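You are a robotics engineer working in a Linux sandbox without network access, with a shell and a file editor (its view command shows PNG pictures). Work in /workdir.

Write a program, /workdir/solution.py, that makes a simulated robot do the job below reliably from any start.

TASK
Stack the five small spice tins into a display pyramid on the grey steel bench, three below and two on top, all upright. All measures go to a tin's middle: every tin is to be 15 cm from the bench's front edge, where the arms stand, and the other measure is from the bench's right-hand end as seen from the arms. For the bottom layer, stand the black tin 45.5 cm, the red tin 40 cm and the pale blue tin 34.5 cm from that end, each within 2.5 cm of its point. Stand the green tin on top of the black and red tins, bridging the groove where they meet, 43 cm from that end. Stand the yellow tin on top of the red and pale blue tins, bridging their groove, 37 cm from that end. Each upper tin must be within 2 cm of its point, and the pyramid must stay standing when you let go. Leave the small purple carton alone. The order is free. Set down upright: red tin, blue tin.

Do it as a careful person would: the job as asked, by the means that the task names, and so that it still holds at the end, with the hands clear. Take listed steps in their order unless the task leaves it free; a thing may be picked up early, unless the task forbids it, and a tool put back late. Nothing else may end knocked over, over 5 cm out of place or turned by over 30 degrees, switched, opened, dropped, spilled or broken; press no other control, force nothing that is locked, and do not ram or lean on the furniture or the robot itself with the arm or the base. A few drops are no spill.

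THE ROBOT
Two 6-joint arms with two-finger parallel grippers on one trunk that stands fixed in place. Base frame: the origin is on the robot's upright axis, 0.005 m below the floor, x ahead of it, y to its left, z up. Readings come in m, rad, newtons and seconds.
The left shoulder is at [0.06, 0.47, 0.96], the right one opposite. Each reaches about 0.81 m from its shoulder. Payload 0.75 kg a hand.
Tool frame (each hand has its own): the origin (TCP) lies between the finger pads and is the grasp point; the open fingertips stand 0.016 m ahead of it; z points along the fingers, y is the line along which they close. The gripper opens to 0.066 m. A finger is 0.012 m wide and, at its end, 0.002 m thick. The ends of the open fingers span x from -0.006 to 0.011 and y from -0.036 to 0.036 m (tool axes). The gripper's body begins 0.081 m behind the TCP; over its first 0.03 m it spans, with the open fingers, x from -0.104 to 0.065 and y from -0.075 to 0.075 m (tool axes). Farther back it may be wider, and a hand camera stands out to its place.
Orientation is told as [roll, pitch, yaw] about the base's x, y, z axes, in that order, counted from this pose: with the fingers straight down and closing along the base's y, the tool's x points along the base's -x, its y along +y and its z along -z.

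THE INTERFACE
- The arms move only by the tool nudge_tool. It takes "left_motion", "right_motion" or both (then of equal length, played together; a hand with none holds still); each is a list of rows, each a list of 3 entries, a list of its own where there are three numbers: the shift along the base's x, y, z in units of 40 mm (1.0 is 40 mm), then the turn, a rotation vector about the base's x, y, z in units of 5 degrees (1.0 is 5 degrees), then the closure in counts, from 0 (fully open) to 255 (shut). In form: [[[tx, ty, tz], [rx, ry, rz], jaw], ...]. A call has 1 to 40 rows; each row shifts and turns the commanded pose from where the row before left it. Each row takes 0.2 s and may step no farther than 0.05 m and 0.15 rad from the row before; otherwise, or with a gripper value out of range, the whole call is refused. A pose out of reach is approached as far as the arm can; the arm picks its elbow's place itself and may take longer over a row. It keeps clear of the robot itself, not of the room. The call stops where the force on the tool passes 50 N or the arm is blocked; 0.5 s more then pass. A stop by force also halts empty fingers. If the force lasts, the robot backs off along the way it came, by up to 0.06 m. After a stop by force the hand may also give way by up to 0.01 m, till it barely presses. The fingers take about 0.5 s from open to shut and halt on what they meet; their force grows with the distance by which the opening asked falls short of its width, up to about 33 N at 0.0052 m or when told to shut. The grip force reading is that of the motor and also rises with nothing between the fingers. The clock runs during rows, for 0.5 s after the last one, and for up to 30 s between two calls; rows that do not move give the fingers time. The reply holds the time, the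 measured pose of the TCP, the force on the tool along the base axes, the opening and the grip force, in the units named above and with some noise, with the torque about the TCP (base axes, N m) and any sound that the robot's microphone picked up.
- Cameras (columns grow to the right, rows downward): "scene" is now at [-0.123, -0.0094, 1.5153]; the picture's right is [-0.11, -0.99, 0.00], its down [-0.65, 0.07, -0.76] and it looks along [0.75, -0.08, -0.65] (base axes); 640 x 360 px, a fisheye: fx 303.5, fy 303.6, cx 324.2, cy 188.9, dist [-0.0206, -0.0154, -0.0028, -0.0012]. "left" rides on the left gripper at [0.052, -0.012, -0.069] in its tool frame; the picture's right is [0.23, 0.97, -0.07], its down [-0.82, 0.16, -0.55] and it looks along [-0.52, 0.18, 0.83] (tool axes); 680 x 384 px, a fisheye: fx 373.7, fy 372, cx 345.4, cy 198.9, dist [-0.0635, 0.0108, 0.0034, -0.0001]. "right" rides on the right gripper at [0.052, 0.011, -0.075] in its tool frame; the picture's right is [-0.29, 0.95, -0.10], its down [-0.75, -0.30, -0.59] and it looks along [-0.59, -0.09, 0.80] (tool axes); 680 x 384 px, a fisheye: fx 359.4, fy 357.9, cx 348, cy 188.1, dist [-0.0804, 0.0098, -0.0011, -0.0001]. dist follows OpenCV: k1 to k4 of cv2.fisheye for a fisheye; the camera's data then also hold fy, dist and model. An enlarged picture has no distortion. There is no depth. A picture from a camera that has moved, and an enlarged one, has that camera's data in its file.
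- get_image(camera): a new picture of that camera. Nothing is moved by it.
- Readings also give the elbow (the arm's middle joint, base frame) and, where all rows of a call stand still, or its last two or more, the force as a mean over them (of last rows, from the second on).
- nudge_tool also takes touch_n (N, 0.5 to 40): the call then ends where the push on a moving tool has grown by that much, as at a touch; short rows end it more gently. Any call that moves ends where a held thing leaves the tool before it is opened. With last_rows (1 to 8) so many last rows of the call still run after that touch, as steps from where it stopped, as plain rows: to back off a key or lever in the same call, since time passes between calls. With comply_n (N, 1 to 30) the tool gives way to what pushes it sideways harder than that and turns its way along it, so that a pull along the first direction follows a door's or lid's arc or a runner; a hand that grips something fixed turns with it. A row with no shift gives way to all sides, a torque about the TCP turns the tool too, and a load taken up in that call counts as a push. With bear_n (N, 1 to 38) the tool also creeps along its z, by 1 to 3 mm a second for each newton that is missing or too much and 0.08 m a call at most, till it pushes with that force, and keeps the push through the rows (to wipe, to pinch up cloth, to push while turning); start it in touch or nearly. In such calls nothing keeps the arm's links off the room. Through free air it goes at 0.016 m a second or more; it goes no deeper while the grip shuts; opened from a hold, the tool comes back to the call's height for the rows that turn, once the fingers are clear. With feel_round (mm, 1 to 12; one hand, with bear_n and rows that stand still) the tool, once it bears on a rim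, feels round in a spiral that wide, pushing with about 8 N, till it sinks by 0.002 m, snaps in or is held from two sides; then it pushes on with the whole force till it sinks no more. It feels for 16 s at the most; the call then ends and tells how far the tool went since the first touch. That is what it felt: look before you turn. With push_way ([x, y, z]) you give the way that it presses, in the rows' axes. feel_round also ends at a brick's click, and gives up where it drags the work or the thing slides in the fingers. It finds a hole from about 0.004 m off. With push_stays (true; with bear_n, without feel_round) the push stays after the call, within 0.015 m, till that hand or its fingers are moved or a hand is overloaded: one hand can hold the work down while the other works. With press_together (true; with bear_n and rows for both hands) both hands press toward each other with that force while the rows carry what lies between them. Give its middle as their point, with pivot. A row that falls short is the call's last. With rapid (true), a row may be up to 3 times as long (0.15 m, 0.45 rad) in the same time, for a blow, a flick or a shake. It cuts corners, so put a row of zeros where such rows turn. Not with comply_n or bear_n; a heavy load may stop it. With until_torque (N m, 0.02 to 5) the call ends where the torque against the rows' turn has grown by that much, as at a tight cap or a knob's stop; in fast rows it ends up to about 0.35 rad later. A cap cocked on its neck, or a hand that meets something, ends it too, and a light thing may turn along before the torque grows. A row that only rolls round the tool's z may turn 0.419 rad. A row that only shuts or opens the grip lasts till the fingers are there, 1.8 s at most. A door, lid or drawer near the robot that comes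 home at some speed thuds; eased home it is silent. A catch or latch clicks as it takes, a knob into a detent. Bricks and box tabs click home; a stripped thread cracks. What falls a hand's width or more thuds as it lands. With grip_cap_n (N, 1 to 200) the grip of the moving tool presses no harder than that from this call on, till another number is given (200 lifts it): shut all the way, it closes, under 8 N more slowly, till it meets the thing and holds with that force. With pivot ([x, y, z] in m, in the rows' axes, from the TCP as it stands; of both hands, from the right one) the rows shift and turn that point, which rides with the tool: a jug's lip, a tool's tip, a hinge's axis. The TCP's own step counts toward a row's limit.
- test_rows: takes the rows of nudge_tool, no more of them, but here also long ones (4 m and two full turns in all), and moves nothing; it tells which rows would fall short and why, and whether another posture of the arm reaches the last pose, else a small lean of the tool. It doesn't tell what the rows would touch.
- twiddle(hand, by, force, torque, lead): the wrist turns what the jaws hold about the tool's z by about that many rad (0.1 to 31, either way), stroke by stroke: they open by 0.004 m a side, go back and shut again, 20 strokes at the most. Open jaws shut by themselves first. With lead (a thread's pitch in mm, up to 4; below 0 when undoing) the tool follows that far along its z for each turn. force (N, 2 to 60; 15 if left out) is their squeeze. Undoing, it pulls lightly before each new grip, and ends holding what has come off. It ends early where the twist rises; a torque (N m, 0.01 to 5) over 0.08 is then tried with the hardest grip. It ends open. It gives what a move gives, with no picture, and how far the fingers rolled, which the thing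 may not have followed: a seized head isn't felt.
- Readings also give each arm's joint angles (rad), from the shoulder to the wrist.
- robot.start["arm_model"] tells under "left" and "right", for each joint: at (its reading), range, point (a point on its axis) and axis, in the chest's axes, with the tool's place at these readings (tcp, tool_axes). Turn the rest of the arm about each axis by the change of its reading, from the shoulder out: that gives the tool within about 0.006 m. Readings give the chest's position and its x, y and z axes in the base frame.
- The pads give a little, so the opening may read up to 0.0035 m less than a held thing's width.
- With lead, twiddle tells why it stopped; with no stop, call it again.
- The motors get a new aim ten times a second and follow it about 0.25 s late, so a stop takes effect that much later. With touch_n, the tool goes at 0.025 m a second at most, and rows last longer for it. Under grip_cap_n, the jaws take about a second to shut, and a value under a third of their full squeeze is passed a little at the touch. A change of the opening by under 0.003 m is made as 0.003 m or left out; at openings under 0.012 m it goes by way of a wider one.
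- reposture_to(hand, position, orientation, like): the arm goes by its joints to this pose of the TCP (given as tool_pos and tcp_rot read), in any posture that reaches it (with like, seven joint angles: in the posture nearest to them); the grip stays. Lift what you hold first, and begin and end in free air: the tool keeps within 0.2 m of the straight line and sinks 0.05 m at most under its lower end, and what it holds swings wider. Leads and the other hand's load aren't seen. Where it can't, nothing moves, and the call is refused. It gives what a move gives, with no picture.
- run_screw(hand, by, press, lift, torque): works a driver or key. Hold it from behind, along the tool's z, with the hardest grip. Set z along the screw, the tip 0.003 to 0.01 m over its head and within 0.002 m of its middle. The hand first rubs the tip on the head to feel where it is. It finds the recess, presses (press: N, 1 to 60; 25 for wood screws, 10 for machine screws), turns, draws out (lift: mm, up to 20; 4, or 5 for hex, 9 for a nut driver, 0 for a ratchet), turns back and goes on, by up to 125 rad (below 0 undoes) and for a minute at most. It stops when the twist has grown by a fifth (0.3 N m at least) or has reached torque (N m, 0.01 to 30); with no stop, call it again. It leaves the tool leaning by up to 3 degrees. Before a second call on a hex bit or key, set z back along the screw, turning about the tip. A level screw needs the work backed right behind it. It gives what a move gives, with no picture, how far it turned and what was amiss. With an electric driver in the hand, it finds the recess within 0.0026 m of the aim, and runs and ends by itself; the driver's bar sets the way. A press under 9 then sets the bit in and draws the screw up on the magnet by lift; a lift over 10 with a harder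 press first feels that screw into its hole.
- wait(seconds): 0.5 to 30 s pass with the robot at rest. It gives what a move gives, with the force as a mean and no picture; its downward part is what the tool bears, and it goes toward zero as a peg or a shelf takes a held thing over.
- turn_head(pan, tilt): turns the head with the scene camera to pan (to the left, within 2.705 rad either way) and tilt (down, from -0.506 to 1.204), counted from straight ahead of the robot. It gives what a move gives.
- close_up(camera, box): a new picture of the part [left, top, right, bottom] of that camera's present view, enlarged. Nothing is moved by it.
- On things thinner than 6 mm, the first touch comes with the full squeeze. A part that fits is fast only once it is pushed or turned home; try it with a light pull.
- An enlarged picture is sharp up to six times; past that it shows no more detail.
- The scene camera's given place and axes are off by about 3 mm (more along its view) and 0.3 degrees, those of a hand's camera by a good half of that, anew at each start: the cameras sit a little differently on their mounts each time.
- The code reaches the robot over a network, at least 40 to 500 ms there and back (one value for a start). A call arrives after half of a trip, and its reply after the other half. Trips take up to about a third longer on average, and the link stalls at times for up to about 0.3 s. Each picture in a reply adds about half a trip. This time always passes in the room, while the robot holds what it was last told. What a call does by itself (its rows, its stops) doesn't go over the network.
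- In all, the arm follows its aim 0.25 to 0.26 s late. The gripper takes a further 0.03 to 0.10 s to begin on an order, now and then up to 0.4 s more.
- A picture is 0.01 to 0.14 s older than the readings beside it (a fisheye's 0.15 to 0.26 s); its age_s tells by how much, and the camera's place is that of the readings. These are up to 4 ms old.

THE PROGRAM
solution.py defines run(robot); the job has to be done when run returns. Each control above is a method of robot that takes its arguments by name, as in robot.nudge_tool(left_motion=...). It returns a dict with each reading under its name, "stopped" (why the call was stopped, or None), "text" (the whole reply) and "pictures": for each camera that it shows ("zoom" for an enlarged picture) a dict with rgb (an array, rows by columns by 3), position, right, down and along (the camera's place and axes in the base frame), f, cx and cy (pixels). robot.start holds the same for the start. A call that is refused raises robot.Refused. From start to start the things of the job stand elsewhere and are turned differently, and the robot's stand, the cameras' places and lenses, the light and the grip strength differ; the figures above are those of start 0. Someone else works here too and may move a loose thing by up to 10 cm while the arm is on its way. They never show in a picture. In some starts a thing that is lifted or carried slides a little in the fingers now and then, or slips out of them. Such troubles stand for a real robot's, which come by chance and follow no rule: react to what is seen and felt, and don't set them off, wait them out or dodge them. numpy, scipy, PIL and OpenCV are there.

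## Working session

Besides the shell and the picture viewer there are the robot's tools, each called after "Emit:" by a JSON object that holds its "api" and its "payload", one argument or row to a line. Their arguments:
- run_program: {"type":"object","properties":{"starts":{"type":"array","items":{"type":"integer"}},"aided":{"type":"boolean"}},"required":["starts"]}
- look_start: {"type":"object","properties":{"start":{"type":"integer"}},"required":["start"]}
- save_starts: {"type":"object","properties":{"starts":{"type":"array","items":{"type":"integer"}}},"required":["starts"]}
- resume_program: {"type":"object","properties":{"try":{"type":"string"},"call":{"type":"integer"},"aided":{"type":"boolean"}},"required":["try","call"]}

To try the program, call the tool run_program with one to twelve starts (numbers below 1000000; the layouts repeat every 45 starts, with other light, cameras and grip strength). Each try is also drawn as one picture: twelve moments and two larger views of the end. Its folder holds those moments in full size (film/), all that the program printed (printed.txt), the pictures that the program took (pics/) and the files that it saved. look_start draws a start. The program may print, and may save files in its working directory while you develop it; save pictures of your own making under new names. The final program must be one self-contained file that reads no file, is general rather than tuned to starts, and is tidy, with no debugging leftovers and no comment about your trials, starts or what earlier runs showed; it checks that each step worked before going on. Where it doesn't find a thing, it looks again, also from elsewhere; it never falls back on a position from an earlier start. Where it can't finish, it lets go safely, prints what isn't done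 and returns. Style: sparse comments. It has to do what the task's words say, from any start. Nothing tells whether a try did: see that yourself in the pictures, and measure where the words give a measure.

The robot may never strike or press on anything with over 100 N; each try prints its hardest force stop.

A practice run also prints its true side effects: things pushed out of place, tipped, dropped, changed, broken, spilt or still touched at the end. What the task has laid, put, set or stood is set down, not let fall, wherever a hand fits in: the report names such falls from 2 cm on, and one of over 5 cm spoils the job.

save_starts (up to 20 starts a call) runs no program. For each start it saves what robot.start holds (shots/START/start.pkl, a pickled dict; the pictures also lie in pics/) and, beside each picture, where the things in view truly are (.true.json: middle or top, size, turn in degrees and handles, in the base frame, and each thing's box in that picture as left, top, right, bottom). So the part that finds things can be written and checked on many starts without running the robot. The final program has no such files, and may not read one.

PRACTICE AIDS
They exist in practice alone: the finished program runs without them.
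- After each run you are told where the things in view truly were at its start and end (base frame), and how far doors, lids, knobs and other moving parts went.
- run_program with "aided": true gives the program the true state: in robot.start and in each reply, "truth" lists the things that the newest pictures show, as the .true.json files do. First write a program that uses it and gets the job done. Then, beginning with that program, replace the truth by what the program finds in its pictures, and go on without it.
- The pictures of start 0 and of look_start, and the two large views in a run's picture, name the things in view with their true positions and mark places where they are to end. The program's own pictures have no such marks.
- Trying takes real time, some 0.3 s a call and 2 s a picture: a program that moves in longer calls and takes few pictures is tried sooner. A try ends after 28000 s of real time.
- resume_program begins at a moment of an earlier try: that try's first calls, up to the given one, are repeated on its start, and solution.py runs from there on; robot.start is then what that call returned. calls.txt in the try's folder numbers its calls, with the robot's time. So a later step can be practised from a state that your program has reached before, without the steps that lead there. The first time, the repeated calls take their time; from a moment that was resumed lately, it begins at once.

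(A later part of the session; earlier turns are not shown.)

```bash
cd /workdir && cat src/c_bench.py src/d_scene.py
```

```text
# ---------------------------------------------------------------- the bench and what is on it

@dataclass
class Bench:
    """The top's front right corner, and the heading from the front edge to the back."""
    corner: np.ndarray
    yaw: float

    @property
    def axes(self):
        return heading(np.array([self.yaw + np.pi / 2, self.yaw]))

    def point(self, from_end, from_front):
        return self.corner + np.stack(np.broadcast_arrays(from_end, from_front), -1) @ self.axes

    def measures(self, point):
        return (point - self.corner) @ self.axes.T


def line_profile(views, points, way):
    """Edge strength along the direction way at each point."""
    total, count = np.zeros(points.shape[:-1]), np.zeros(points.shape[:-1])
    for view in views:
        pixels = view.project(points)
        normals = unit(view.project(points + 1e-3 * way) - pixels)[..., ::-1] * [1, -1]
        seen = view.inside(pixels)
        total += view.edges(pixels, normals, 1.0) * seen
        count += seen
    return total / np.maximum(count, 1)


def find_bench(views, level):
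    """The front edge is the uppermost of the long lines along the bench; the end is square to it."""
    origin = np.array([0.0, 0.0, level])
    depths, spans = np.arange(0.2, 0.66, 0.001), np.arange(-0.4, 0.5, 0.006)

    def front_profile(yaw):
        frame = Bench(origin, yaw)
        return line_profile(views, frame.point(spans, depths[:, None]), frame.axes[0]).mean(1)

    yaw = 0.0
    for step, count in ((0.006, 45), (0.0006, 8)):
        yaw = max(yaw + step * np.arange(-count, count + 1), key=lambda a: (front_profile(a).clip(0) ** 4).sum())
    profile = front_profile(yaw)
    profile -= ndimage.grey_opening(profile, 15)
    strongest = profile.argmax()
    lines = [k for k in range(strongest, min(strongest + 75, len(depths)))
             if profile[k] > 0.08 and profile[k] == profile[max(k - 6, 0):k + 7].max()]
    if not lines:
        return None
    around = slice(max(lines[-1] - 4, 0), lines[-1] + 5)
    frame = Bench(Bench(origin, yaw).point(0, np.average(depths[around], weights=profile[around])), yaw)

    ends = np.arange(-0.9, -0.25, 0.001)
    side = line_profile(views, frame.point(ends[:, None], np.arange(0.005, 0.45, 0.003)), frame.axes[1])
    side = np.minimum(side[:, :55].mean(1), side.mean(1))
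    return Bench(frame.point(ends[side.argmax()], 0), yaw) if side.max() > 0.2 else None


class Scene:
    """What close-ups of the bench's front strip show: tins by name, the carton, and bare places."""

    STEP = 0.004

    def __init__(self, views, bench, radius, expected, size_doubt=0.0):
        self.views, self.bench, self.radius = views, bench, radius
        self.grid = bench.point(np.arange(0, 1.2, self.STEP)[:, None], np.arange(0, 0.34, self.STEP))
        self.greys = [self.bench_grey(view) for view in views]
        self.tins = {}
        self.name_tins(self.standing_candidates(expected, size_doubt))
        self.carton = self.find_carton()
        self.room = self.bare_distances()

    def bench_grey(self, view):
        pixels = view.project(self.grid[:, 3:50])
        return np.median(sample(view.image, pixels[view.inside(pixels)]), axis=0)

    def standing_candidates(self, expected, size_doubt):
        ways = freedoms(0.003 * np.eye(3)[:2], growths=[size_doubt])
        floors = (0,) if size_doubt else (0, SLENDERNESS * self.radius)
        candidates = []
        for k, view in enumerate(self.views):
            guesses = [tin for floor in floors for tin in lid_candidates(view, self.bench, floor, self.radius, 8)]
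            for guess in guesses + [tin for tin in expected if tin.upright]:
                if view.inside(view.project(guess.rims())).all():
                    candidates.append((k, search_tin(view, guess, ways, 1.2, 150, 2), ways))
        return candidates

    def name_tins(self, candidates):
        """Take the most convincing candidate first, so that tins behind it are judged by what shows of them."""
        while len(self.tins) < len(LABELS):
            options = []
            for k, tin, ways in candidates:
                if all(other.distance(tin.centre) > 0.7 * self.radius for other in self.tins.values()):
                    score = outline_score(self.views[k], tin.centre, tin.axis, tin.radius)
                    misfits = label_misfits(self.views[k], tin, self.greys[k])
                    options += [(score - 0.6 * max(misfit - 0.1, 0), name, k, tin, ways)
                                for name, misfit in misfits.items() if name not in self.tins]
            options = [option for option in options if option[0] > 0.3]
            if not options:
                return
            value, name, k, tin, ways = max(options, key=lambda option: option[0])
            self.tins[name] = replace(fit_tin(self.views[k], tin, ways, 1.5), score=value)
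            for view in self.views:
                view.cover(self.tins[name].rims())

    def find_carton(self):
        """An upright cylinder that holds the carton, found by its purple band."""
        grid = self.grid[:, :55] + 0.045 * UP
        purple = np.zeros(grid.shape[:2], bool)
        for view, grey in zip(self.views, self.greys):
            pixels = view.project(grid)
            r, g, b = np.moveaxis(sample(view.image, pixels) - grey, -1, 0)
            purple |= (r - g > 0.25) & (b - g > 0.2) & view.visible(pixels)
        patches, count = ndimage.label(ndimage.binary_dilation(purple, iterations=2))
        sizes = np.bincount(patches[purple], minlength=count + 1)
        if sizes.max() < 10:
            return None
        middle = grid[purple & (patches == sizes.argmax())].mean(0)
        middle += 0.015 * unit((middle - self.views[0].position) * [1, 1, 0])
        return Tin(middle + (0.02 - SLENDERNESS * 0.045 / 2) * UP, UP, 0.045)

    def bare_distances(self):
        """For each place on the bench, the distance to the nearest thing that is not a tin."""
        busy = np.zeros(self.grid.shape[:2], bool)
        for view in self.views:
            strong = (np.linalg.norm(view.field(2.0), axis=-1) > 0.6) * cv2.erode(view.unexplained, np.ones((21, 21)))
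            busy |= sample(cv2.dilate(strong, np.ones((5, 5))), view.project(self.grid)) > 0.5
        busy[:, :4] = False
        patches, _ = ndimage.label(busy)
        busy &= np.bincount(patches.ravel())[patches] > 20
        busy[:, -1] = True
        return ndimage.distance_transform_edt(~busy) * self.STEP

    def room_at(self, points):
        cells = np.clip((self.bench.measures(points) / self.STEP).round().astype(int), 0, np.array(self.room.shape) - 1)
        return self.room[cells[..., 0], cells[..., 1]]

    def obstacles(self, *without):
        return [tin for name, tin in self.tins.items() if name not in without] + ([self.carton] if self.carton else [])

    def standing_at(self, from_end, from_front, layer=0):
        return Tin(self.bench.point(from_end, from_front) + (layer + 0.5) * SLENDERNESS * self.radius * UP,
                   UP, self.radius)
```

```bash
cd /workdir && cat src/e_arm.py src/f_plan.py
```

```text
# ---------------------------------------------------------------- the arms
# A pose is (x, y, z, yaw, tilt): the fingers close on a level line and lean by tilt from straight down toward yaw.

OPEN, SHUT, FULL_GAP = 0, 255, 0.066


def tool_axes(poses):
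    tilt = poses[..., 4:]
    y = heading(poses[..., 3] + np.pi / 2)
    z = np.sin(tilt) * heading(poses[..., 3]) - np.cos(tilt) * UP
    return np.stack([np.cross(y, z), y, z], -1)


def shifted(poses, shift):
    return np.concatenate([poses[..., :3] + shift, poses[..., 3:]], -1)


def steps_through(poses, pace):
    """Poses for successive rows, easing in and out of each corner."""
    steps = [poses[0][None]]
    for a, b in zip(poses, poses[1:]):
        rows = max(np.linalg.norm((b - a)[:3]) / pace, np.linalg.norm((b - a)[3:]) / 0.13)
        shares = np.linspace(0, 1, int(np.ceil(1.4 * rows)) + 1)[1:, None]
        steps.append(a + (b - a) * (0.3 * shares + 0.35 * (1 - np.cos(np.pi * shares))))
    return np.vstack(steps)


class Calibration:
    """Kalman filter for the errors between the arms' readings and the scene camera's map.

    States, in units of their likely size: the map's scale, the scene camera's mount (6),
    then for each arm its joint offsets (6), sag (2) and hand camera mount (3).
    """

    def __init__(self, eye):
        self.eye = eye
        self.state, self.covariance = np.zeros(29), np.eye(29)

    def effects(self, arm, point, axes):
        """Turn and shift of the tool that each state causes."""
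        effects = np.zeros((29, 6))
        ray = point - self.eye
        mount = np.vstack([0.003 * np.eye(3), np.cross(0.005 * np.eye(3), ray)])
        effects[:7, 3:] = [0.015 * ray, *(mount - np.outer(mount[:, 2] / ray[2], ray))]
        joints = np.array([[*axis, *np.cross(axis, point - pivot)] for pivot, axis in arm.joints(point, axes)])
        own = effects[7:18] if arm.side == "left" else effects[18:]
        own[:6] = joints * np.radians([1, 1, 1.2, 2.5, 2, 3])[:, None]
        own[6:8] = joints[1:3] * joints[1:3, 5:] * 0.015
        own[8:, 3:] = 0.0025 * axes.T
        return effects

    def true_pose(self, arm, point, axes):
        error = self.state @ self.effects(arm, point, axes)
        return point + error[3:], turn(error[:3]) @ axes

    def read_pose(self, arm, point, axes):
        read = point, axes
        for _ in range(3):
            error = self.state @ self.effects(arm, *read)
            read = point - error[3:], turn(-error[:3]) @ axes
        return read

    def update(self, slopes, misses):
        spread = slopes @ self.covariance @ slopes.T + np.eye(len(misses))
        surprise = misses @ np.linalg.solve(spread, misses)
        note("surprise", round(surprise, 1), misses.round(1))  #DEV
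        spread *= max(1.0, surprise / 20) ** 2
        gain = np.linalg.solve(spread, slopes @ self.covariance).T
        self.state += gain @ misses
        self.covariance -= gain @ slopes @ self.covariance

    def trust_fingertips(self, arm, pose):
        """The joint offsets turn the hand much more than they shift it."""
        slopes = self.effects(arm, pose[:3], tool_axes(pose))[:, 3:].T / 0.005
        slopes[:, :7] = 0
        self.update(slopes, -slopes @ self.state)

    def observe(self, arm, reading, in_tool, mapped):
        """Learn from a tin whose place is known both in the tool's frame and on the map."""
        point, axes = self.true_pose(arm, *reading)
        seen = in_tool.moved(axes, point)
        effects = self.effects(arm, *reading)
        place = effects[:, 3:] + np.cross(effects[:, :3], (seen.centre + mapped.centre) / 2 - point)
        lean = np.cross(effects[:, :3], (seen.axis + mapped.axis) / 2)
        self.update(np.vstack([place.T / 0.0015, lean.T / 0.015]),
                    np.r_[(mapped.centre - seen.centre) / 0.0015, (mapped.axis - seen.axis) / 0.015])

    def take_scale(self):
        """The factor that brings the map to its true size; the caller applies it."""
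        scale, self.state[0] = 1 / (1 + 0.015 * self.state[0]), 0
        return scale


class Arm:
    def __init__(self, robot, side, calibration):
        self.robot, self.side, self.calibration = robot, side, calibration
        self.readings = robot.start
        model = robot.start["arm_model"][side]
        chain = np.array([model["point"][1], model["point"][3], model["point"][5], model["tcp"]])
        self.shoulder = chain[0] + robot.start["chest position"]
        self.upper_arm, self.forearm, self.hand = np.linalg.norm(np.diff(chain, axis=0), axis=1)
        self.stretch = self.upper_arm + self.forearm - 0.003
        self.command = point, axes = self.reading()
        camera = robot.start["pictures"][side]
        self.camera = (np.array(camera["position"]) - 0.006 * np.array(camera["along"]) - point) @ axes
        self.pose = self.measured_pose()
        self.trim = np.zeros(3)
        self.jaw = OPEN
        self.held = None

    def reading(self):
        rotation = Rotation.from_euler("xyz", self.readings[self.side + "_tcp_rot"]).as_matrix()
        return np.array(self.readings[self.side + "_tool_pos"]), rotation @ np.diag([-1.0, 1.0, -1.0])

    def tool(self):
        return self.calibration.true_pose(self, *self.reading())

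    def bearing(self, points):
        offset = points - self.shoulder
        return np.arctan2(offset[..., 1], offset[..., 0])

    def nearest_yaw(self, points, yaw):
        return self.bearing(points) + (yaw - self.bearing(points) + np.pi) % (2 * np.pi) - np.pi

    def measured_pose(self):
        point, axes = self.tool()
        yaw = self.nearest_yaw(point, np.arctan2(-axes[0, 1], axes[1, 1]))
        return np.array([*point, yaw, np.arctan2(axes[:, 2] @ heading(yaw), -axes[2, 2])])

    def gap(self):
        return self.readings[self.side + "_finger_gap"]

    def joints(self, points, axes):
        """Pivot and axis of each of the six joints, with the elbow up."""
        wrist = points - self.hand * axes[..., 2]
        way = unit(wrist - self.shoulder)
        span = np.minimum(np.linalg.norm(wrist - self.shoulder, axis=-1, keepdims=True), self.stretch)
        hinge = unit(np.cross(UP, way))
        along = (self.upper_arm ** 2 - self.forearm ** 2 + span ** 2) / (2 * span)
        elbow = self.shoulder + along * way + np.sqrt(self.upper_arm ** 2 - along ** 2) * np.cross(way, hinge)
        forearm = unit(wrist - elbow)
        return ((self.shoulder, UP), (self.shoulder, hinge), (elbow, hinge), (wrist, forearm),
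                (wrist, unit(np.cross(forearm, axes[..., 2]))), (wrist, axes[..., 2]))

    def drift(self):
        """How far the map lies from the readings at a typical working pose."""
        pose = self.working_pose()
        effects = self.calibration.effects(self, pose[:3], tool_axes(pose))
        return self.calibration.state[:7] @ effects[:7, 3:]

    def working_pose(self):
        yaw = -0.6 * np.sign(self.shoulder[1])
        return np.array([*(self.shoulder + 0.55 * heading(yaw)), yaw, 0.4])

    def spare_reach(self, poses):
        """Reach left over at each pose; negative where the arm cannot take it."""
        axes = tool_axes(poses)
        _, (_, hinge), _, (wrist, forearm), (_, bend), _ = self.joints(poses[..., :3] - self.drift(), axes)
        fold = (forearm * axes[..., 2]).sum(-1)
        turnable = ((fold > np.cos(2.08)) & (fold < np.cos(0.25)) & ((hinge * bend).sum(-1) > np.cos(2.0))
                    & ((bend * axes[..., 1]).sum(-1) > np.cos(2.75)))
        return np.where(turnable, self.stretch - np.linalg.norm(wrist - self.shoulder, axis=-1), -1)

    def drawn_in(self, points, axes, spare=0.0):
        """Points moved level toward the shoulder as far as it takes to reach them."""
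        wrist = points - self.hand * axes[..., 2] - self.shoulder
        level = wrist * [1, 1, 0]
        limit = np.sqrt((self.stretch - spare) ** 2 - wrist[..., 2:] ** 2)
        return points - unit(level) * (np.linalg.norm(level, axis=-1, keepdims=True) - limit).clip(0)

    def reachable(self, poses):
        points = poses[..., :3] - self.drift()
        return shifted(poses, self.drawn_in(points, tool_axes(poses), 0.003) - points)

    def balls(self, gap):
        """The hand as balls (x, y, z, radius) in the tool's frame."""
        balls = [(*self.camera, 0.015), (-0.085, 0, -0.112, 0.033), (0, 0, -0.13, 0.04)]
        balls += [(0, y, -0.1, 0.026) for y in np.linspace(-0.056, 0.056, 5)]
        for z, width, radius in ((0.013, 0.005, 0.003), (0.002, 0.006, 0.005), (-0.012, 0.009, 0.007),
                                 (-0.028, 0.012, 0.01), (-0.045, 0.016, 0.013), (-0.065, 0.008, 0.015)):
            balls += [(0.001 + x * width, y * (gap / 2 + radius), z, radius) for x in (-1, 1) for y in (-1, 1)]
        return np.array(balls)

    def send(self, rows):
        for first in range(0, len(rows), 40):
            self.readings = self.robot.nudge_tool(**{self.side + "_motion": rows[first:first + 40]})
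            why = self.readings["stopped"] or ("out of reach" if "out of reach" in self.readings["text"] else None)
            if self.held and self.gap() < 1.5 * self.held.radius:
                self.held, why = None, "the tin has left the fingers"
            if why:
                note(self.readings["text"][-300:])  #DEV
                self.command, self.pose, self.trim = self.reading(), self.measured_pose(), np.zeros(3)
                raise Trouble(f"{self.side} arm: {why}")

    def move(self, *poses, pace=0.04, rest=1):
        steps = steps_through([self.pose, *poses], pace)
        steps = np.vstack([steps, steps[-1:]]) if len(steps) == 1 else steps
        read = [self.calibration.read_pose(self, step[:3], axes) for step, axes in zip(steps, tool_axes(steps))]
        points, axes = (np.array(part) for part in zip(*read))
        points = self.drawn_in(points + self.trim, axes)
        fading = np.linspace(1, 0, len(steps))[:, None]
        axes = turn(fading * Rotation.from_matrix(self.command[1] @ axes[0].T).as_rotvec()) @ axes
        points += fading * (self.command[0] - points[0])
        points[1:] = self.drawn_in(points[1:], axes[1:])
        spins = Rotation.from_matrix(axes[1:] @ axes[:-1].transpose(0, 2, 1)).as_rotvec()
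        rows = []
        for shift, spin in zip(np.diff(points, axis=0), spins):
            parts = int(max(np.linalg.norm(shift) / 0.048, np.linalg.norm(spin) / 0.145)) + 1
            rows += [[(shift / parts / 0.04).tolist(), (np.degrees(spin) / parts / 5).tolist(), self.jaw]] * parts
        self.command, self.pose = (points[-1], axes[-1]), poses[-1]
        self.send(rows + [[[0, 0, 0], [0, 0, 0], self.jaw]] * rest)
        trace(self)  #DEV

    def settle(self, tolerance=0.0015):
        """Lead the command until the soft joints have brought the tool to its pose."""
        for _ in range(5):
            miss = self.pose[:3] - self.tool()[0]
            if np.linalg.norm(miss * [1, 1, 0.6]) < tolerance:
                return
            self.trim = np.clip(self.trim + miss, -0.025, 0.025)
            self.move(self.pose)
        if np.linalg.norm(self.pose[:3] - self.tool()[0]) > 0.006:
            raise Trouble(f"{self.side} arm: does not come to its pose")

    def grip(self, jaw):
        self.jaw = jaw
        self.send([[[0, 0, 0], [0, 0, 0], value] for value in (60, 90, jaw, jaw)[jaw == OPEN:]])

    def view(self):
        """A hand camera picture, placed on the map."""
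        view = View(self.robot.get_image(camera=self.side)["pictures"][self.side])
        (read_point, read_axes), (point, axes) = self.reading(), self.tool()
        view.position = point + axes @ read_axes.T @ (view.position - read_point)
        view.axes = view.axes @ read_axes @ axes.T
        return view

    def in_tool(self, tin):
        point, axes = self.tool()
        return tin.moved(axes.T, -axes.T @ point)


# ---------------------------------------------------------------- planning

GRIP_ABOVE_MIDDLE = 0.009
FINGER_LIFT = 0.045  # takes the fingertips from a grip to above the lid
GRIP_ANGLES = np.radians(np.arange(10, 66, 5))  # between the fingers and the tin's axis
YAW_OFFSETS = np.radians(np.arange(-90, 91, 10))


@dataclass
class Transfer:
    name: str
    arm: Arm
    target: Tin
    pick: np.ndarray
    put: np.ndarray
    cost: float


def ball_centres(poses, balls):
    return poses[..., None, :3] + balls[:, :3] @ np.swapaxes(tool_axes(poses), -1, -2)


def clearance(poses, balls, obstacles):
    centres = ball_centres(poses, balls)
    gaps = [(thing.distance(centres) - balls[:, 3]).min(-1) for thing in obstacles]
    return np.min(gaps + [np.ones(poses.shape[:-1])], axis=0)


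def grips(scene, arm, tin, obstacles, margin):
    """For each grip angle, the best hand pose round a tin and its cost (infinite where there is none)."""
    point = tin.centre + GRIP_ABOVE_MIDDLE * tin.axis
    offsets, tilts = np.meshgrid(YAW_OFFSETS, GRIP_ANGLES)
    poses = np.dstack([np.broadcast_to(point, tilts.shape + (3,)), arm.bearing(point) + offsets, tilts])
    spare = np.minimum(arm.spare_reach(poses), arm.spare_reach(shifted(poses, FINGER_LIFT * UP)))
    costs = np.full(tilts.shape, np.inf)
    able = spare > margin / 2
    if able.any():
        balls = arm.balls(FULL_GAP)
        near = [thing for thing in obstacles if thing.distance(point) < 0.2]
        gaps = np.min([clearance(shifted(poses[able], lift * UP), balls, near) for lift in (0, FINGER_LIFT)], axis=0)
        centres = ball_centres(poses[able], balls)
        heights = centres[..., 2] - balls[:, 3] - scene.bench.corner[2]
        gaps = np.minimum(gaps, heights.min(-1))
        clutter = np.maximum(scene.room_at(centres) - balls[:, 3], heights - 0.04).min(-1)
        costs[able] = np.where(gaps > margin, ((0.022 - gaps).clip(0) / 0.006) ** 2, np.inf)
        costs[able] += ((0.01 - clutter).clip(0) / 0.01) ** 2
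    costs += ((0.02 - spare).clip(0) / 0.012) ** 2 + ((tilts - 0.4) / 0.35) ** 2 + (offsets / 0.9) ** 2
    best = np.arange(len(costs)), costs.argmin(1)
    return costs[best], poses[best]


class Planner:
    """Chooses the next transfer that brings a tin nearer to its target."""

    def __init__(self, scene, arms, margin):
        self.scene, self.arms, self.margin = scene, arms, margin
        self.known = {}

    def grips(self, arm, tin, without):
        key = arm.side, tin.centre.tobytes(), tin.axis.tobytes(), without
            self.known[key] = grips(self.scene, arm, tin, self.scene.obstacles(*without), self.margin)

    def direct(self, name, source, target, *ignored):
        options = []
        for arm in self.arms:
            pick_costs, picks = self.grips(arm, source, (name, *ignored))
            if np.isfinite(pick_costs).any():
                put_costs, puts = self.grips(arm, target, (name, *ignored))
                k = (pick_costs + put_costs).argmin()
                options.append(Transfer(name, arm, target, picks[k], puts[k], pick_costs[k] + put_costs[k]))
        return cheapest(options)

    def free_spots(self, name, *keep_off):
        """Bare places away from the pyramid where a tin neither hides another nor is hidden."""
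        scene = self.scene
        sites = [scene.standing_at(from_end, FROM_FRONT) for from_end, _ in PYRAMID.values()]
        others = scene.obstacles(name)
        for from_end in np.arange(0.1, 1.0, 0.025):
            for from_front in (0.055, 0.08, 0.11, 0.14):
                spot = scene.standing_at(from_end, from_front)
                gap = min(thing.distance(spot.centre) for thing in (*others, *sites, *keep_off)) - spot.radius
                sight = unit((spot.centre - scene.views[0].position) * [1, 1, 0])
                hiding = any(thing.distance(spot.centre + way * 0.06 * sight) < 0.015
                             for thing in others for way in (-1, 1))
                if gap > 0.025 and scene.room_at(spot.centre) > 0.035:
                    yield spot, hiding + max(0.06 - gap, 0) / 0.03 + max(0.08 - from_front, 0) / 0.05

    def relay(self, name, target, *ignored):
        """The first half of a move by way of a free spot, for a change of arm or of grip."""
        source, options = self.scene.tins[name], []
        for spot, cost in self.free_spots(name):
            first = self.direct(name, source, spot, *ignored)
            second = first and self.direct(name, spot, target, *ignored)
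            if second:
                way = np.linalg.norm(spot.centre - source.centre) + np.linalg.norm(spot.centre - target.centre)
                options.append(replace(first, cost=first.cost + second.cost + cost + 3 * way + 4))
        return cheapest(options)

    def toward(self, name, target, *ignored):
        direct = self.direct(name, self.scene.tins[name], target, *ignored)
        return direct if direct and direct.cost < 6 else cheapest([direct, self.relay(name, target, *ignored)])

    def aside(self, name, *keep_off):
        source, options = self.scene.tins[name], []
        wide = [replace(tin, radius=0.07) for tin in keep_off]
        for spot, cost in self.free_spots(name, source, *wide):
            move = self.direct(name, source, spot)
            if move:
                options.append(replace(move, cost=move.cost + cost + 5 * np.linalg.norm(spot.centre - source.centre)))
        return cheapest(options)

    def next_transfer(self, name, target, loose):
        tins = self.scene.tins
        for other, tin in tins.items():
            offset = tin.centre - tins[name].centre
            if offset[2] > 1.5 * tin.radius and np.linalg.norm(offset[:2]) < 2 * tin.radius:
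                return self.aside(other, target)
            if other != name and tin.distance(target.centre) < tin.radius + (0.012 if other in loose else 0.001):
                return self.aside(other, target)
        transfer = self.toward(name, target)
        if transfer:
            return transfer
        for other in loose:
            close = min(tins[other].distance(end.centre) for end in (tins[name], target)) < 0.13
            if other != name and close and self.toward(name, target, other):
                transfer = transfer or self.aside(other, tins[name], target)
        return transfer


def cheapest(transfers):
    return min((t for t in transfers if t and np.isfinite(t.cost)), key=lambda t: t.cost, default=None)


def route(scene, arm, goal, obstacles):
    """Corners of a clear way to goal; a tin is carried round other things rather than over them."""
    start, balls = arm.pose, arm.balls(arm.gap())
    if arm.held:
        balls = np.vstack([balls, np.pad(arm.held.rims((-0.5, 0, 0.5), 16), ((0, 0), (0, 1)))])
    needed = min(0.025, clearance(np.array([start, goal]), balls, obstacles).min() - 0.002)
    across = unit(np.cross(UP, (goal - start)[:3]))
    options = []
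    for rise in (None, 0, 0.045, 0.075, 0.11):
        ends = [start.copy(), goal.copy()]
        if rise is not None:
            ends[0][2] = ends[1][2] = max(start[2], goal[2]) + rise
        detours = [[shifted(ends[0] + share * (ends[1] - ends[0]), side * across)]
                   for share in (0.1, 0.5, 0.9) for side in (-0.1, -0.05, 0.05, 0.1)] if arm.held else []
        for detour in [[]] + [d for d in detours if 0.045 < scene.bench.measures(d[0][:3])[1] < 0.2]:
            corners = [start, ends[0], *detour, ends[1], goal]
            steps = arm.reachable(steps_through(corners, 0.02))
            length = np.linalg.norm(np.diff(steps[:, :3], axis=0) * [1, 1, 2], axis=1).sum()
            options.append((length + 100 * max(needed - clearance(steps, balls, obstacles).min(), 0), corners[1:]))
    return min(options, key=lambda option: option[0])[1]


def viewpoint(arm, tin, yaw, tilt, height=0.08):
    """A pose above and behind a tin from which the hand camera has all of it in view."""
    options = []
    for lean in np.arange(min(tilt, 0.5), 1.0, 0.05):
        pose = np.array([*(tin.centre + height * UP), yaw, lean])
        camera = tool_axes(pose) @ arm.camera
        back = (height + camera[2]) * np.tan(min(lean + 0.42, 1.15)) + camera @ heading(yaw)
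        options.append(shifted(pose, -back * heading(yaw)))
    options = np.array(options)
    return arm.reachable(options[np.minimum(arm.spare_reach(options), 0).argmax()])
```

```bash
cd /workdir && cat src/g_job.py src/z_dev.py build.py
```

```text
# ---------------------------------------------------------------- the job

HEAD_POSES = ((-0.1, 0.72), (-0.3, 0.66), (0.15, 0.8))
USUAL_BENCH_HEIGHT, USUAL_RADIUS = 0.9, 0.023  # first guesses; both are measured before anything is touched


class Job:
    def __init__(self, robot):
        self.robot = robot
        self.calibration = Calibration(np.array(robot.start["pictures"]["scene"]["position"]))
        self.arms = [Arm(robot, side, self.calibration) for side in ("left", "right")]
        self.wide = self.bench = self.scene = self.last_put = None
        self.radius = USUAL_RADIUS
        self.expected = {}
        self.puts = dict.fromkeys(PYRAMID, 0)

    # Looking

    def face(self, pan, tilt):
        self.robot.turn_head(pan=pan, tilt=tilt)
        self.robot.wait(seconds=0.5)
        self.wide = View(self.robot.get_image(camera="scene")["pictures"]["scene"])
        self.calibration.eye = self.wide.position

    def close_up(self, points):
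        height, width = self.wide.frame.shape
        pixels = np.clip(self.wide.project(np.array(points)), 0, [width, height])
        box = np.r_[pixels.min(0), pixels.max(0)].round().astype(int).tolist()
        return View(self.robot.close_up(camera="scene", box=box)["pictures"]["zoom"])

    def locate_bench(self):
        for head in HEAD_POSES:
            self.face(*head)
            views = [self.close_up([(x, y, USUAL_BENCH_HEIGHT) for x in (0.33, 0.78) for y in span])
                     for span in ((-0.75, -0.3), (-0.42, 0.1), (0.02, 0.56))]
            self.bench = find_bench(views, USUAL_BENCH_HEIGHT)
            if self.bench:
                return
        raise Trouble("the bench's edges are not to be seen")

    def survey(self, size_doubt=0.0):
        for head in (None, *HEAD_POSES[1:], HEAD_POSES[0]):
            if head:
                self.face(*head)
            views = [self.close_up([self.bench.point(middle + side, depth) + rise * UP for side in (-0.17, 0.17)
                                    for depth, rise in ((0.0, 0.0), (0.28, 0.08))])
                     for middle in (0.15, 0.42, 0.69, 0.96)]
            self.scene = Scene(views, self.bench, self.radius, list(self.expected.values()), size_doubt)
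            self.expected.update(self.scene.tins)
            check_scene(self)  #DEV
            if len(self.scene.tins) == len(PYRAMID):
                break
        if self.last_put:
            (name, target, *sighting), self.last_put = self.last_put, None
            tin = self.scene.tins.get(name)
            if tin and tin.upright and np.linalg.norm(tin.centre - target.centre) < 0.02:
                self.calibration.observe(*sighting, tin)

    def inspect(self, arm, name, pose):
        """Where a hand camera sees a tin; this also teaches the calibration."""
        mapped = self.scene.tins[name]
        arm.trim = np.zeros(3)
        arm.move(*route(self.scene, arm, pose, self.scene.obstacles()), rest=3)
        view = arm.view()
        seen = max((tin_ahead(view, mapped, doubt) for doubt in (0.015, 0.05)), key=lambda tin: tin.score)
        check_fit("ahead", name, view, seen, mapped)  #DEV
        if seen.score < 0.36 or np.linalg.norm(seen.centre - mapped.centre) > 0.035:
            raise Trouble(f"the {name} tin is not where it was")
        seen = arm.in_tool(seen)
        self.calibration.observe(arm, arm.reading(), seen, mapped)
        point, axes = arm.tool()
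        return seen.moved(axes, point)

    def measure(self):
        """Find the bench, the tins' size and, with the hand cameras, the bench's true height."""
        for arm in self.arms:
            self.park(arm)
        self.locate_bench()
        self.survey(size_doubt=0.0008)
        if not self.scene.tins:
            raise Trouble("no tin is to be seen")
        self.radius = float(np.median([tin.radius for tin in self.scene.tins.values()]))
        sightings = 0
        for arm in self.arms:
            self.calibration.trust_fingertips(arm, arm.working_pose())
        for arm in self.arms:
            for _ in range(3):
                tins = self.scene.tins
                name = min(tins, key=lambda n: np.linalg.norm(tins[n].centre - arm.shoulder))
                tins[name].radius = self.radius
                try:
                    for offset in (-0.5, 0.5):
                        yaw = arm.bearing(tins[name].centre) + offset
                        self.inspect(arm, name, viewpoint(arm, tins[name], yaw, 0.4, 0.1))
                        sightings += 1
                    self.park(arm)
                    break
                except Trouble as trouble:
                    print(f"{trouble}; looking again")
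                    self.park(arm)
                    self.survey()
        if not sightings:
            raise Trouble("the bench's height could not be measured")
        scale, eye = self.calibration.take_scale(), self.wide.position
        self.bench = replace(self.bench, corner=eye + scale * (self.bench.corner - eye))
        self.radius *= scale
        self.expected = {}

    # Handling

    def park(self, arm):
        """Swing an empty hand out of the scene camera's way."""
        yaw = 0.9 * np.sign(arm.shoulder[1])
        pose = np.array([*(arm.shoulder + 0.29 * heading(yaw) + 0.16 * UP), yaw / 2, 0.3])
        ahead = np.array([*(arm.shoulder + (0.28, 0, 0.16)), 0, 0.3])
        if np.linalg.norm(arm.pose[:3] - pose[:3]) > 0.02:
            arm.trim = np.zeros(3)
            inward = arm.bearing(arm.pose[:3]) * yaw < 0
            corners = [ahead] if inward else [pose]
            if self.scene:
                corners = route(self.scene, arm, corners[0], self.scene.obstacles())
            arm.move(*corners, pose, rest=0)

    def feel_held(self, arm):
        """Update where the held tin sits in the fingers; tells how far it had moved."""
        point, axes = arm.tool()
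        guess = arm.held.moved(axes, point)
        view = arm.view()
        seen = tin_in_hand(view, guess, axes)
        check_fit("held", None, view, seen, guess)  #DEV
        if seen.score < 0.25:
            return 0.0
        arm.held = arm.in_tool(seen)
        return np.linalg.norm(seen.centre - guess.centre) + seen.height / 2 * np.linalg.norm(seen.axis - guess.axis)

    def pick(self, transfer):
        arm, name = transfer.arm, transfer.name
        mapped = self.scene.tins[name]
        seen = self.inspect(arm, name, viewpoint(arm, mapped, *transfer.pick[3:]))
        pose = shifted(transfer.pick, seen.centre - mapped.centre)
        above = arm.reachable(shifted(pose, FINGER_LIFT * UP))
        arm.move(shifted(above, 0.02 * UP), above, pace=0.025)
        arm.settle(0.003)
        arm.move(pose, pace=0.012)
        arm.settle(0.002)
        arm.grip(SHUT)
        if abs(arm.gap() + 0.0015 - 2 * self.radius) > 0.005:
            raise Trouble(f"the fingers have not closed on the {name} tin")
        arm.held = arm.in_tool(seen)
        arm.held.centre[1] = 0
        arm.move(above, pace=0.015)
        self.feel_held(arm)

    def putting_pose(self, transfer):
        """The planned pose, corrected for how the tin sits in the fingers."""
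        held, pose = transfer.arm.held, transfer.put.copy()
        wanted = transfer.target.axis @ tool_axes(pose)
        pose[4] += turn_between(wanted * [1, 0, 1], held.axis * [1, 0, 1])[1]
        pose[:3] = transfer.target.centre - tool_axes(pose) @ held.centre
        return pose

    def carry(self, transfer):
        """Bring the held tin to just above its target, coming in from the side that is free."""
        arm, target = transfer.arm, transfer.target
        obstacles = self.scene.obstacles(transfer.name)
        beside = [unit(target.centre - thing.centre) for thing in obstacles
                  if thing.distance(target.centre) < target.radius + 0.025
                  and thing.centre[2] > target.centre[2] - target.radius]
        arrival = 0.075 * UP if len(beside) > 1 else 0.03 * UP + 0.018 * sum(beside, np.zeros(3))
        arm.trim = np.zeros(3)
        goal = arm.reachable(shifted(self.putting_pose(transfer), arrival))
        arm.move(*route(self.scene, arm, goal, obstacles), pace=0.03)
        arm.settle(0.003)
        self.feel_held(arm)
        arm.move(shifted(self.putting_pose(transfer), (arrival[2] - 0.008) * UP), pace=0.01)
        for _ in range(3):
            arm.move(shifted(self.putting_pose(transfer), 0.008 * UP), pace=0.007)
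            arm.settle()
            if self.feel_held(arm) < 0.0025:
                break

    def touch_down(self, arm, pose):
        """Lower until the tool stays behind its command because the tin is borne."""
        lag = arm.tool()[0][2] - arm.pose[2]
        for depth in np.arange(0.001, 0.023, 0.003):
            before = arm.tool()[0][2]
            arm.move(shifted(pose, -depth * UP), pace=0.003)
            height = arm.tool()[0][2]
            if height - arm.pose[2] - lag > 0.004 and before - height < 0.001:
                return
        raise Trouble("nothing bears the tin")

    def put(self, transfer):
        arm, name = transfer.arm, transfer.name
        self.carry(transfer)
        self.touch_down(arm, self.putting_pose(transfer))
        self.last_put = name, transfer.target, arm, arm.reading(), arm.held
        self.expected[name] = self.scene.tins[name] = transfer.target
        self.let_go(arm)

    def let_go(self, arm):
        arm.held = None
        arm.grip(OPEN)
        clear = arm.pose.copy()
        clear[2] = arm.tool()[0][2] + FINGER_LIFT + 0.02
        arm.move(clear, pace=0.015, rest=0)

    def recover(self, transfer):
        """Set down what the hand still holds, on the nearest free spot, and get the hand clear."""
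        arm, name = transfer.arm, transfer.name
        try:
            if arm.held:
                planner = Planner(self.scene, [arm], 0.003)
                k = np.abs(GRIP_ANGLES - np.arctan2(-arm.held.axis[0], -arm.held.axis[2])).argmin()
                options = []
                for spot, cost in planner.free_spots(name):
                    costs, poses = planner.grips(arm, spot, (name,))
                    cost += costs[k] + 20 * np.linalg.norm(spot.centre - arm.pose[:3])
                    options.append(replace(transfer, target=spot, put=poses[k], cost=cost))
                arm.move(shifted(arm.pose, 0.02 * UP), pace=0.01)
                self.put(cheapest(options) or replace(transfer, target=self.scene.tins[name], put=transfer.pick))
            else:
                self.let_go(arm)
        except Trouble as trouble:
            print(trouble)

    def perform(self, transfer):
        arm = transfer.arm
        try:
            self.pick(transfer)
            self.put(transfer)
        except Trouble as trouble:
            print(f"{trouble}; looking again")
            for _ in range(3):
                self.recover(transfer)
                if arm.jaw == OPEN:
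                    break
        self.park(arm)

    # Deciding

    def target(self, name):
        """Where a tin belongs: on its point, kept off its neighbours, or over the groove beneath it."""
        from_end, beneath = PYRAMID[name]
        tins = self.scene.tins
        target = self.scene.standing_at(from_end, FROM_FRONT, len(beneath) // 2)
        if beneath:
            groove = np.mean([tins[other].centre for other in beneath], axis=0) + target.height * UP
            target.centre = groove + np.clip(target.centre - groove, -0.0015, 0.0015)
        for other, tin in tins.items():
            offset = target.centre - tin.centre
            if other != name and abs(offset[2]) < 0.01 and self.miss(other) < 0.02:
                target.centre += unit(offset) * max(2 * self.radius + 0.006 - np.linalg.norm(offset), 0)
        return target

    def miss(self, name):
        """How far a tin is from the point that the task names."""
        from_end, beneath = PYRAMID[name]
        tin = self.scene.tins.get(name)
        if not tin or not tin.upright:
            return np.inf
        return np.linalg.norm(tin.centre - self.scene.standing_at(from_end, FROM_FRONT, len(beneath) // 2).centre)

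    def placed(self, name):
        beneath = PYRAMID[name][1]
        if self.miss(name) > 0.016 or not all(self.placed(other) for other in beneath):
            return False
        loaded = any(name in below and self.miss(other) < 0.03 for other, (_, below) in PYRAMID.items())
        off = np.linalg.norm(self.scene.tins[name].centre - self.target(name).centre)
        return loaded or off < (0.006 if self.puts[name] < 2 else 0.011)

    def next_transfer(self):
        loose = [name for name in PYRAMID if name in self.scene.tins and not self.placed(name)]
        ready = [name for name in loose if all(self.placed(other) for other in PYRAMID[name][1])]
        for name in ready:
            for margin in (0.008, 0.003):
                target = self.target(name)
                transfer = Planner(self.scene, self.arms, margin).next_transfer(name, target, loose)
                if transfer:
                    self.puts[name] += transfer.target is target
                    return transfer
        return None

    def build(self):
        self.measure()
        self.survey()
        for _ in range(26):
            transfer = self.next_transfer()
            if not transfer:
                return
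            check_plan(self, transfer)  #DEV
            self.perform(transfer)
            self.survey()

    def report(self):
        undone = [name for name in PYRAMID if not (self.scene and self.placed(name))]
        if undone:
            print("Not done: these tins are not in their places:", ", ".join(undone))
        else:
            print("The pyramid stands. Off their points by:",
                  ", ".join(f"{name} {1000 * self.miss(name):.0f} mm" for name in PYRAMID))


def run(robot):
    robot = Recorder(robot)  #DEV
    job = Job(robot)
    try:
        job.build()
    except (Trouble, robot.Refused) as trouble:
        print("Stopped:", trouble)
    finally:  #DEV
        robot.save()  #DEV
    job.report()


import pickle, time
NAMES = {'pepper tin': 'black', 'chilli powder tin': 'red', 'aniseed tin': 'blue', 'bay leaf tin': 'green', 'pine nut tin': 'yellow'}
np.set_printoptions(precision=1, suppress=True, linewidth=200, legacy='1.25')
DEV = dict(truth={}, t=0, notes=[], scenes=[], fits=[], pics=[], name=None)


def note(*a):
    DEV['notes'].append(f"{DEV['t']:.0f} " + ' '.join(map(str, a)))


class Recorder:
    def __init__(self, robot):
        self.robot, self.start, self.Refused = robot, robot.start, robot.Refused

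    def __getattr__(self, k):
        def call(**kw):
            r = getattr(self.robot, k)(**kw)
            DEV['t'] = r.get('t', DEV['t'])
            for t in r.get('truth') or []:
                DEV['truth'][NAMES.get(t['name'], t['name'])] = t
            for p in r.get('pictures', {}).values():
                DEV['pics'] = DEV['pics'][-5:] + [p]
            return r
        return call

    def save(self):
        open('notes.txt', 'w').write('\n'.join(DEV['notes']) + '\n')
        pickle.dump((DEV['scenes'], DEV['fits']), open('log.pkl', 'wb'))


def packed(p):
    return {**p, 'rgb': cv2.imencode('.jpg', p['rgb'], [cv2.IMWRITE_JPEG_QUALITY, 97, cv2.IMWRITE_JPEG_SAMPLING_FACTOR, cv2.IMWRITE_JPEG_SAMPLING_FACTOR_444])[1]}


def trace(arm):
    t = DEV['truth'].get(DEV['name'])
    note('   ', arm.side[0], (arm.pose[:3] * 1000).round(), np.degrees(arm.pose[3:]).round(), 'miss', (arm.tool()[0] - arm.pose[:3]) * 1000, 'lag', (arm.reading()[0] - arm.command[0]) * 1000,
         'F', arm.readings[arm.side + '_wrist_force'], *((t['centre'], t['tilt']) if t else ()))


def check_scene(job):
    s, T = job.scene, DEV['truth']
    DEV['scenes'].append(dict(pics=[packed(p) for p in DEV['pics'][-len(s.views):]], bench=vars(s.bench), radius=s.radius, tins={n: dict(vars(t)) for n, t in s.tins.items()}, truth=dict(T), t=DEV['t']))
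    note('SCENE', f'z {s.bench.corner[2]:.4f} d {s.radius * 2000:.1f}', ' | '.join(f"{n} {t.score:.2f} {(s.bench.measures(t.centre) * 1000).round()}{'' if t.upright else ' LYING'}" + (f" e{(t.centre - T[n]['centre']) * 1000}" if n in T else '') for n, t in s.tins.items()),
         'carton', s.carton and ((s.carton.centre - T['yeast carton']['centre'])[:2] * 1000 if 'yeast carton' in T else 'seen'))


def check_fit(kind, name, view, seen, guess):
    name = name or DEV['name']
    t = DEV['truth'].get(name)
    DEV['fits'].append(dict(kind=kind, name=name, pic=packed(DEV['pics'][-1]), position=view.position, axes=view.axes, seen=dict(vars(seen)), guess=dict(vars(guess)), t=DEV['t']))
    note('FIT', kind, name, f'{seen.score:.2f}', 'moved', (seen.centre - guess.centre) * 1000, np.degrees(turn_between(guess.axis, seen.axis)), *(('vs truth', (seen.centre - t['centre']) * 1000) if t else ()))


def check_plan(job, t):
    DEV['name'] = t.name
    note('PLAN', t.name, t.arm.side, 'to', (job.bench.measures(t.target.centre) * 1000).round(), t.target.axis, 'pick', np.degrees(t.pick[3:]).round(), 'put', np.degrees(t.put[3:]).round(), f'cost {t.cost:.1f}', 'cpu', round(time.process_time()))
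import sys,glob
dev='final' not in sys.argv
src=''.join(open(f).read() for f in sorted(glob.glob('src/[a-y]_*.py')))
if dev: src+=open('src/z_dev.py').read()+''.join(open(a).read() for a in sys.argv[1:])
else: src=''.join(l for l in src.splitlines(True) if '#DEV' not in l)
open('solution.py','w').write(src); compile(src,'solution.py','exec'); print(src.count('\n'),'lines')
```

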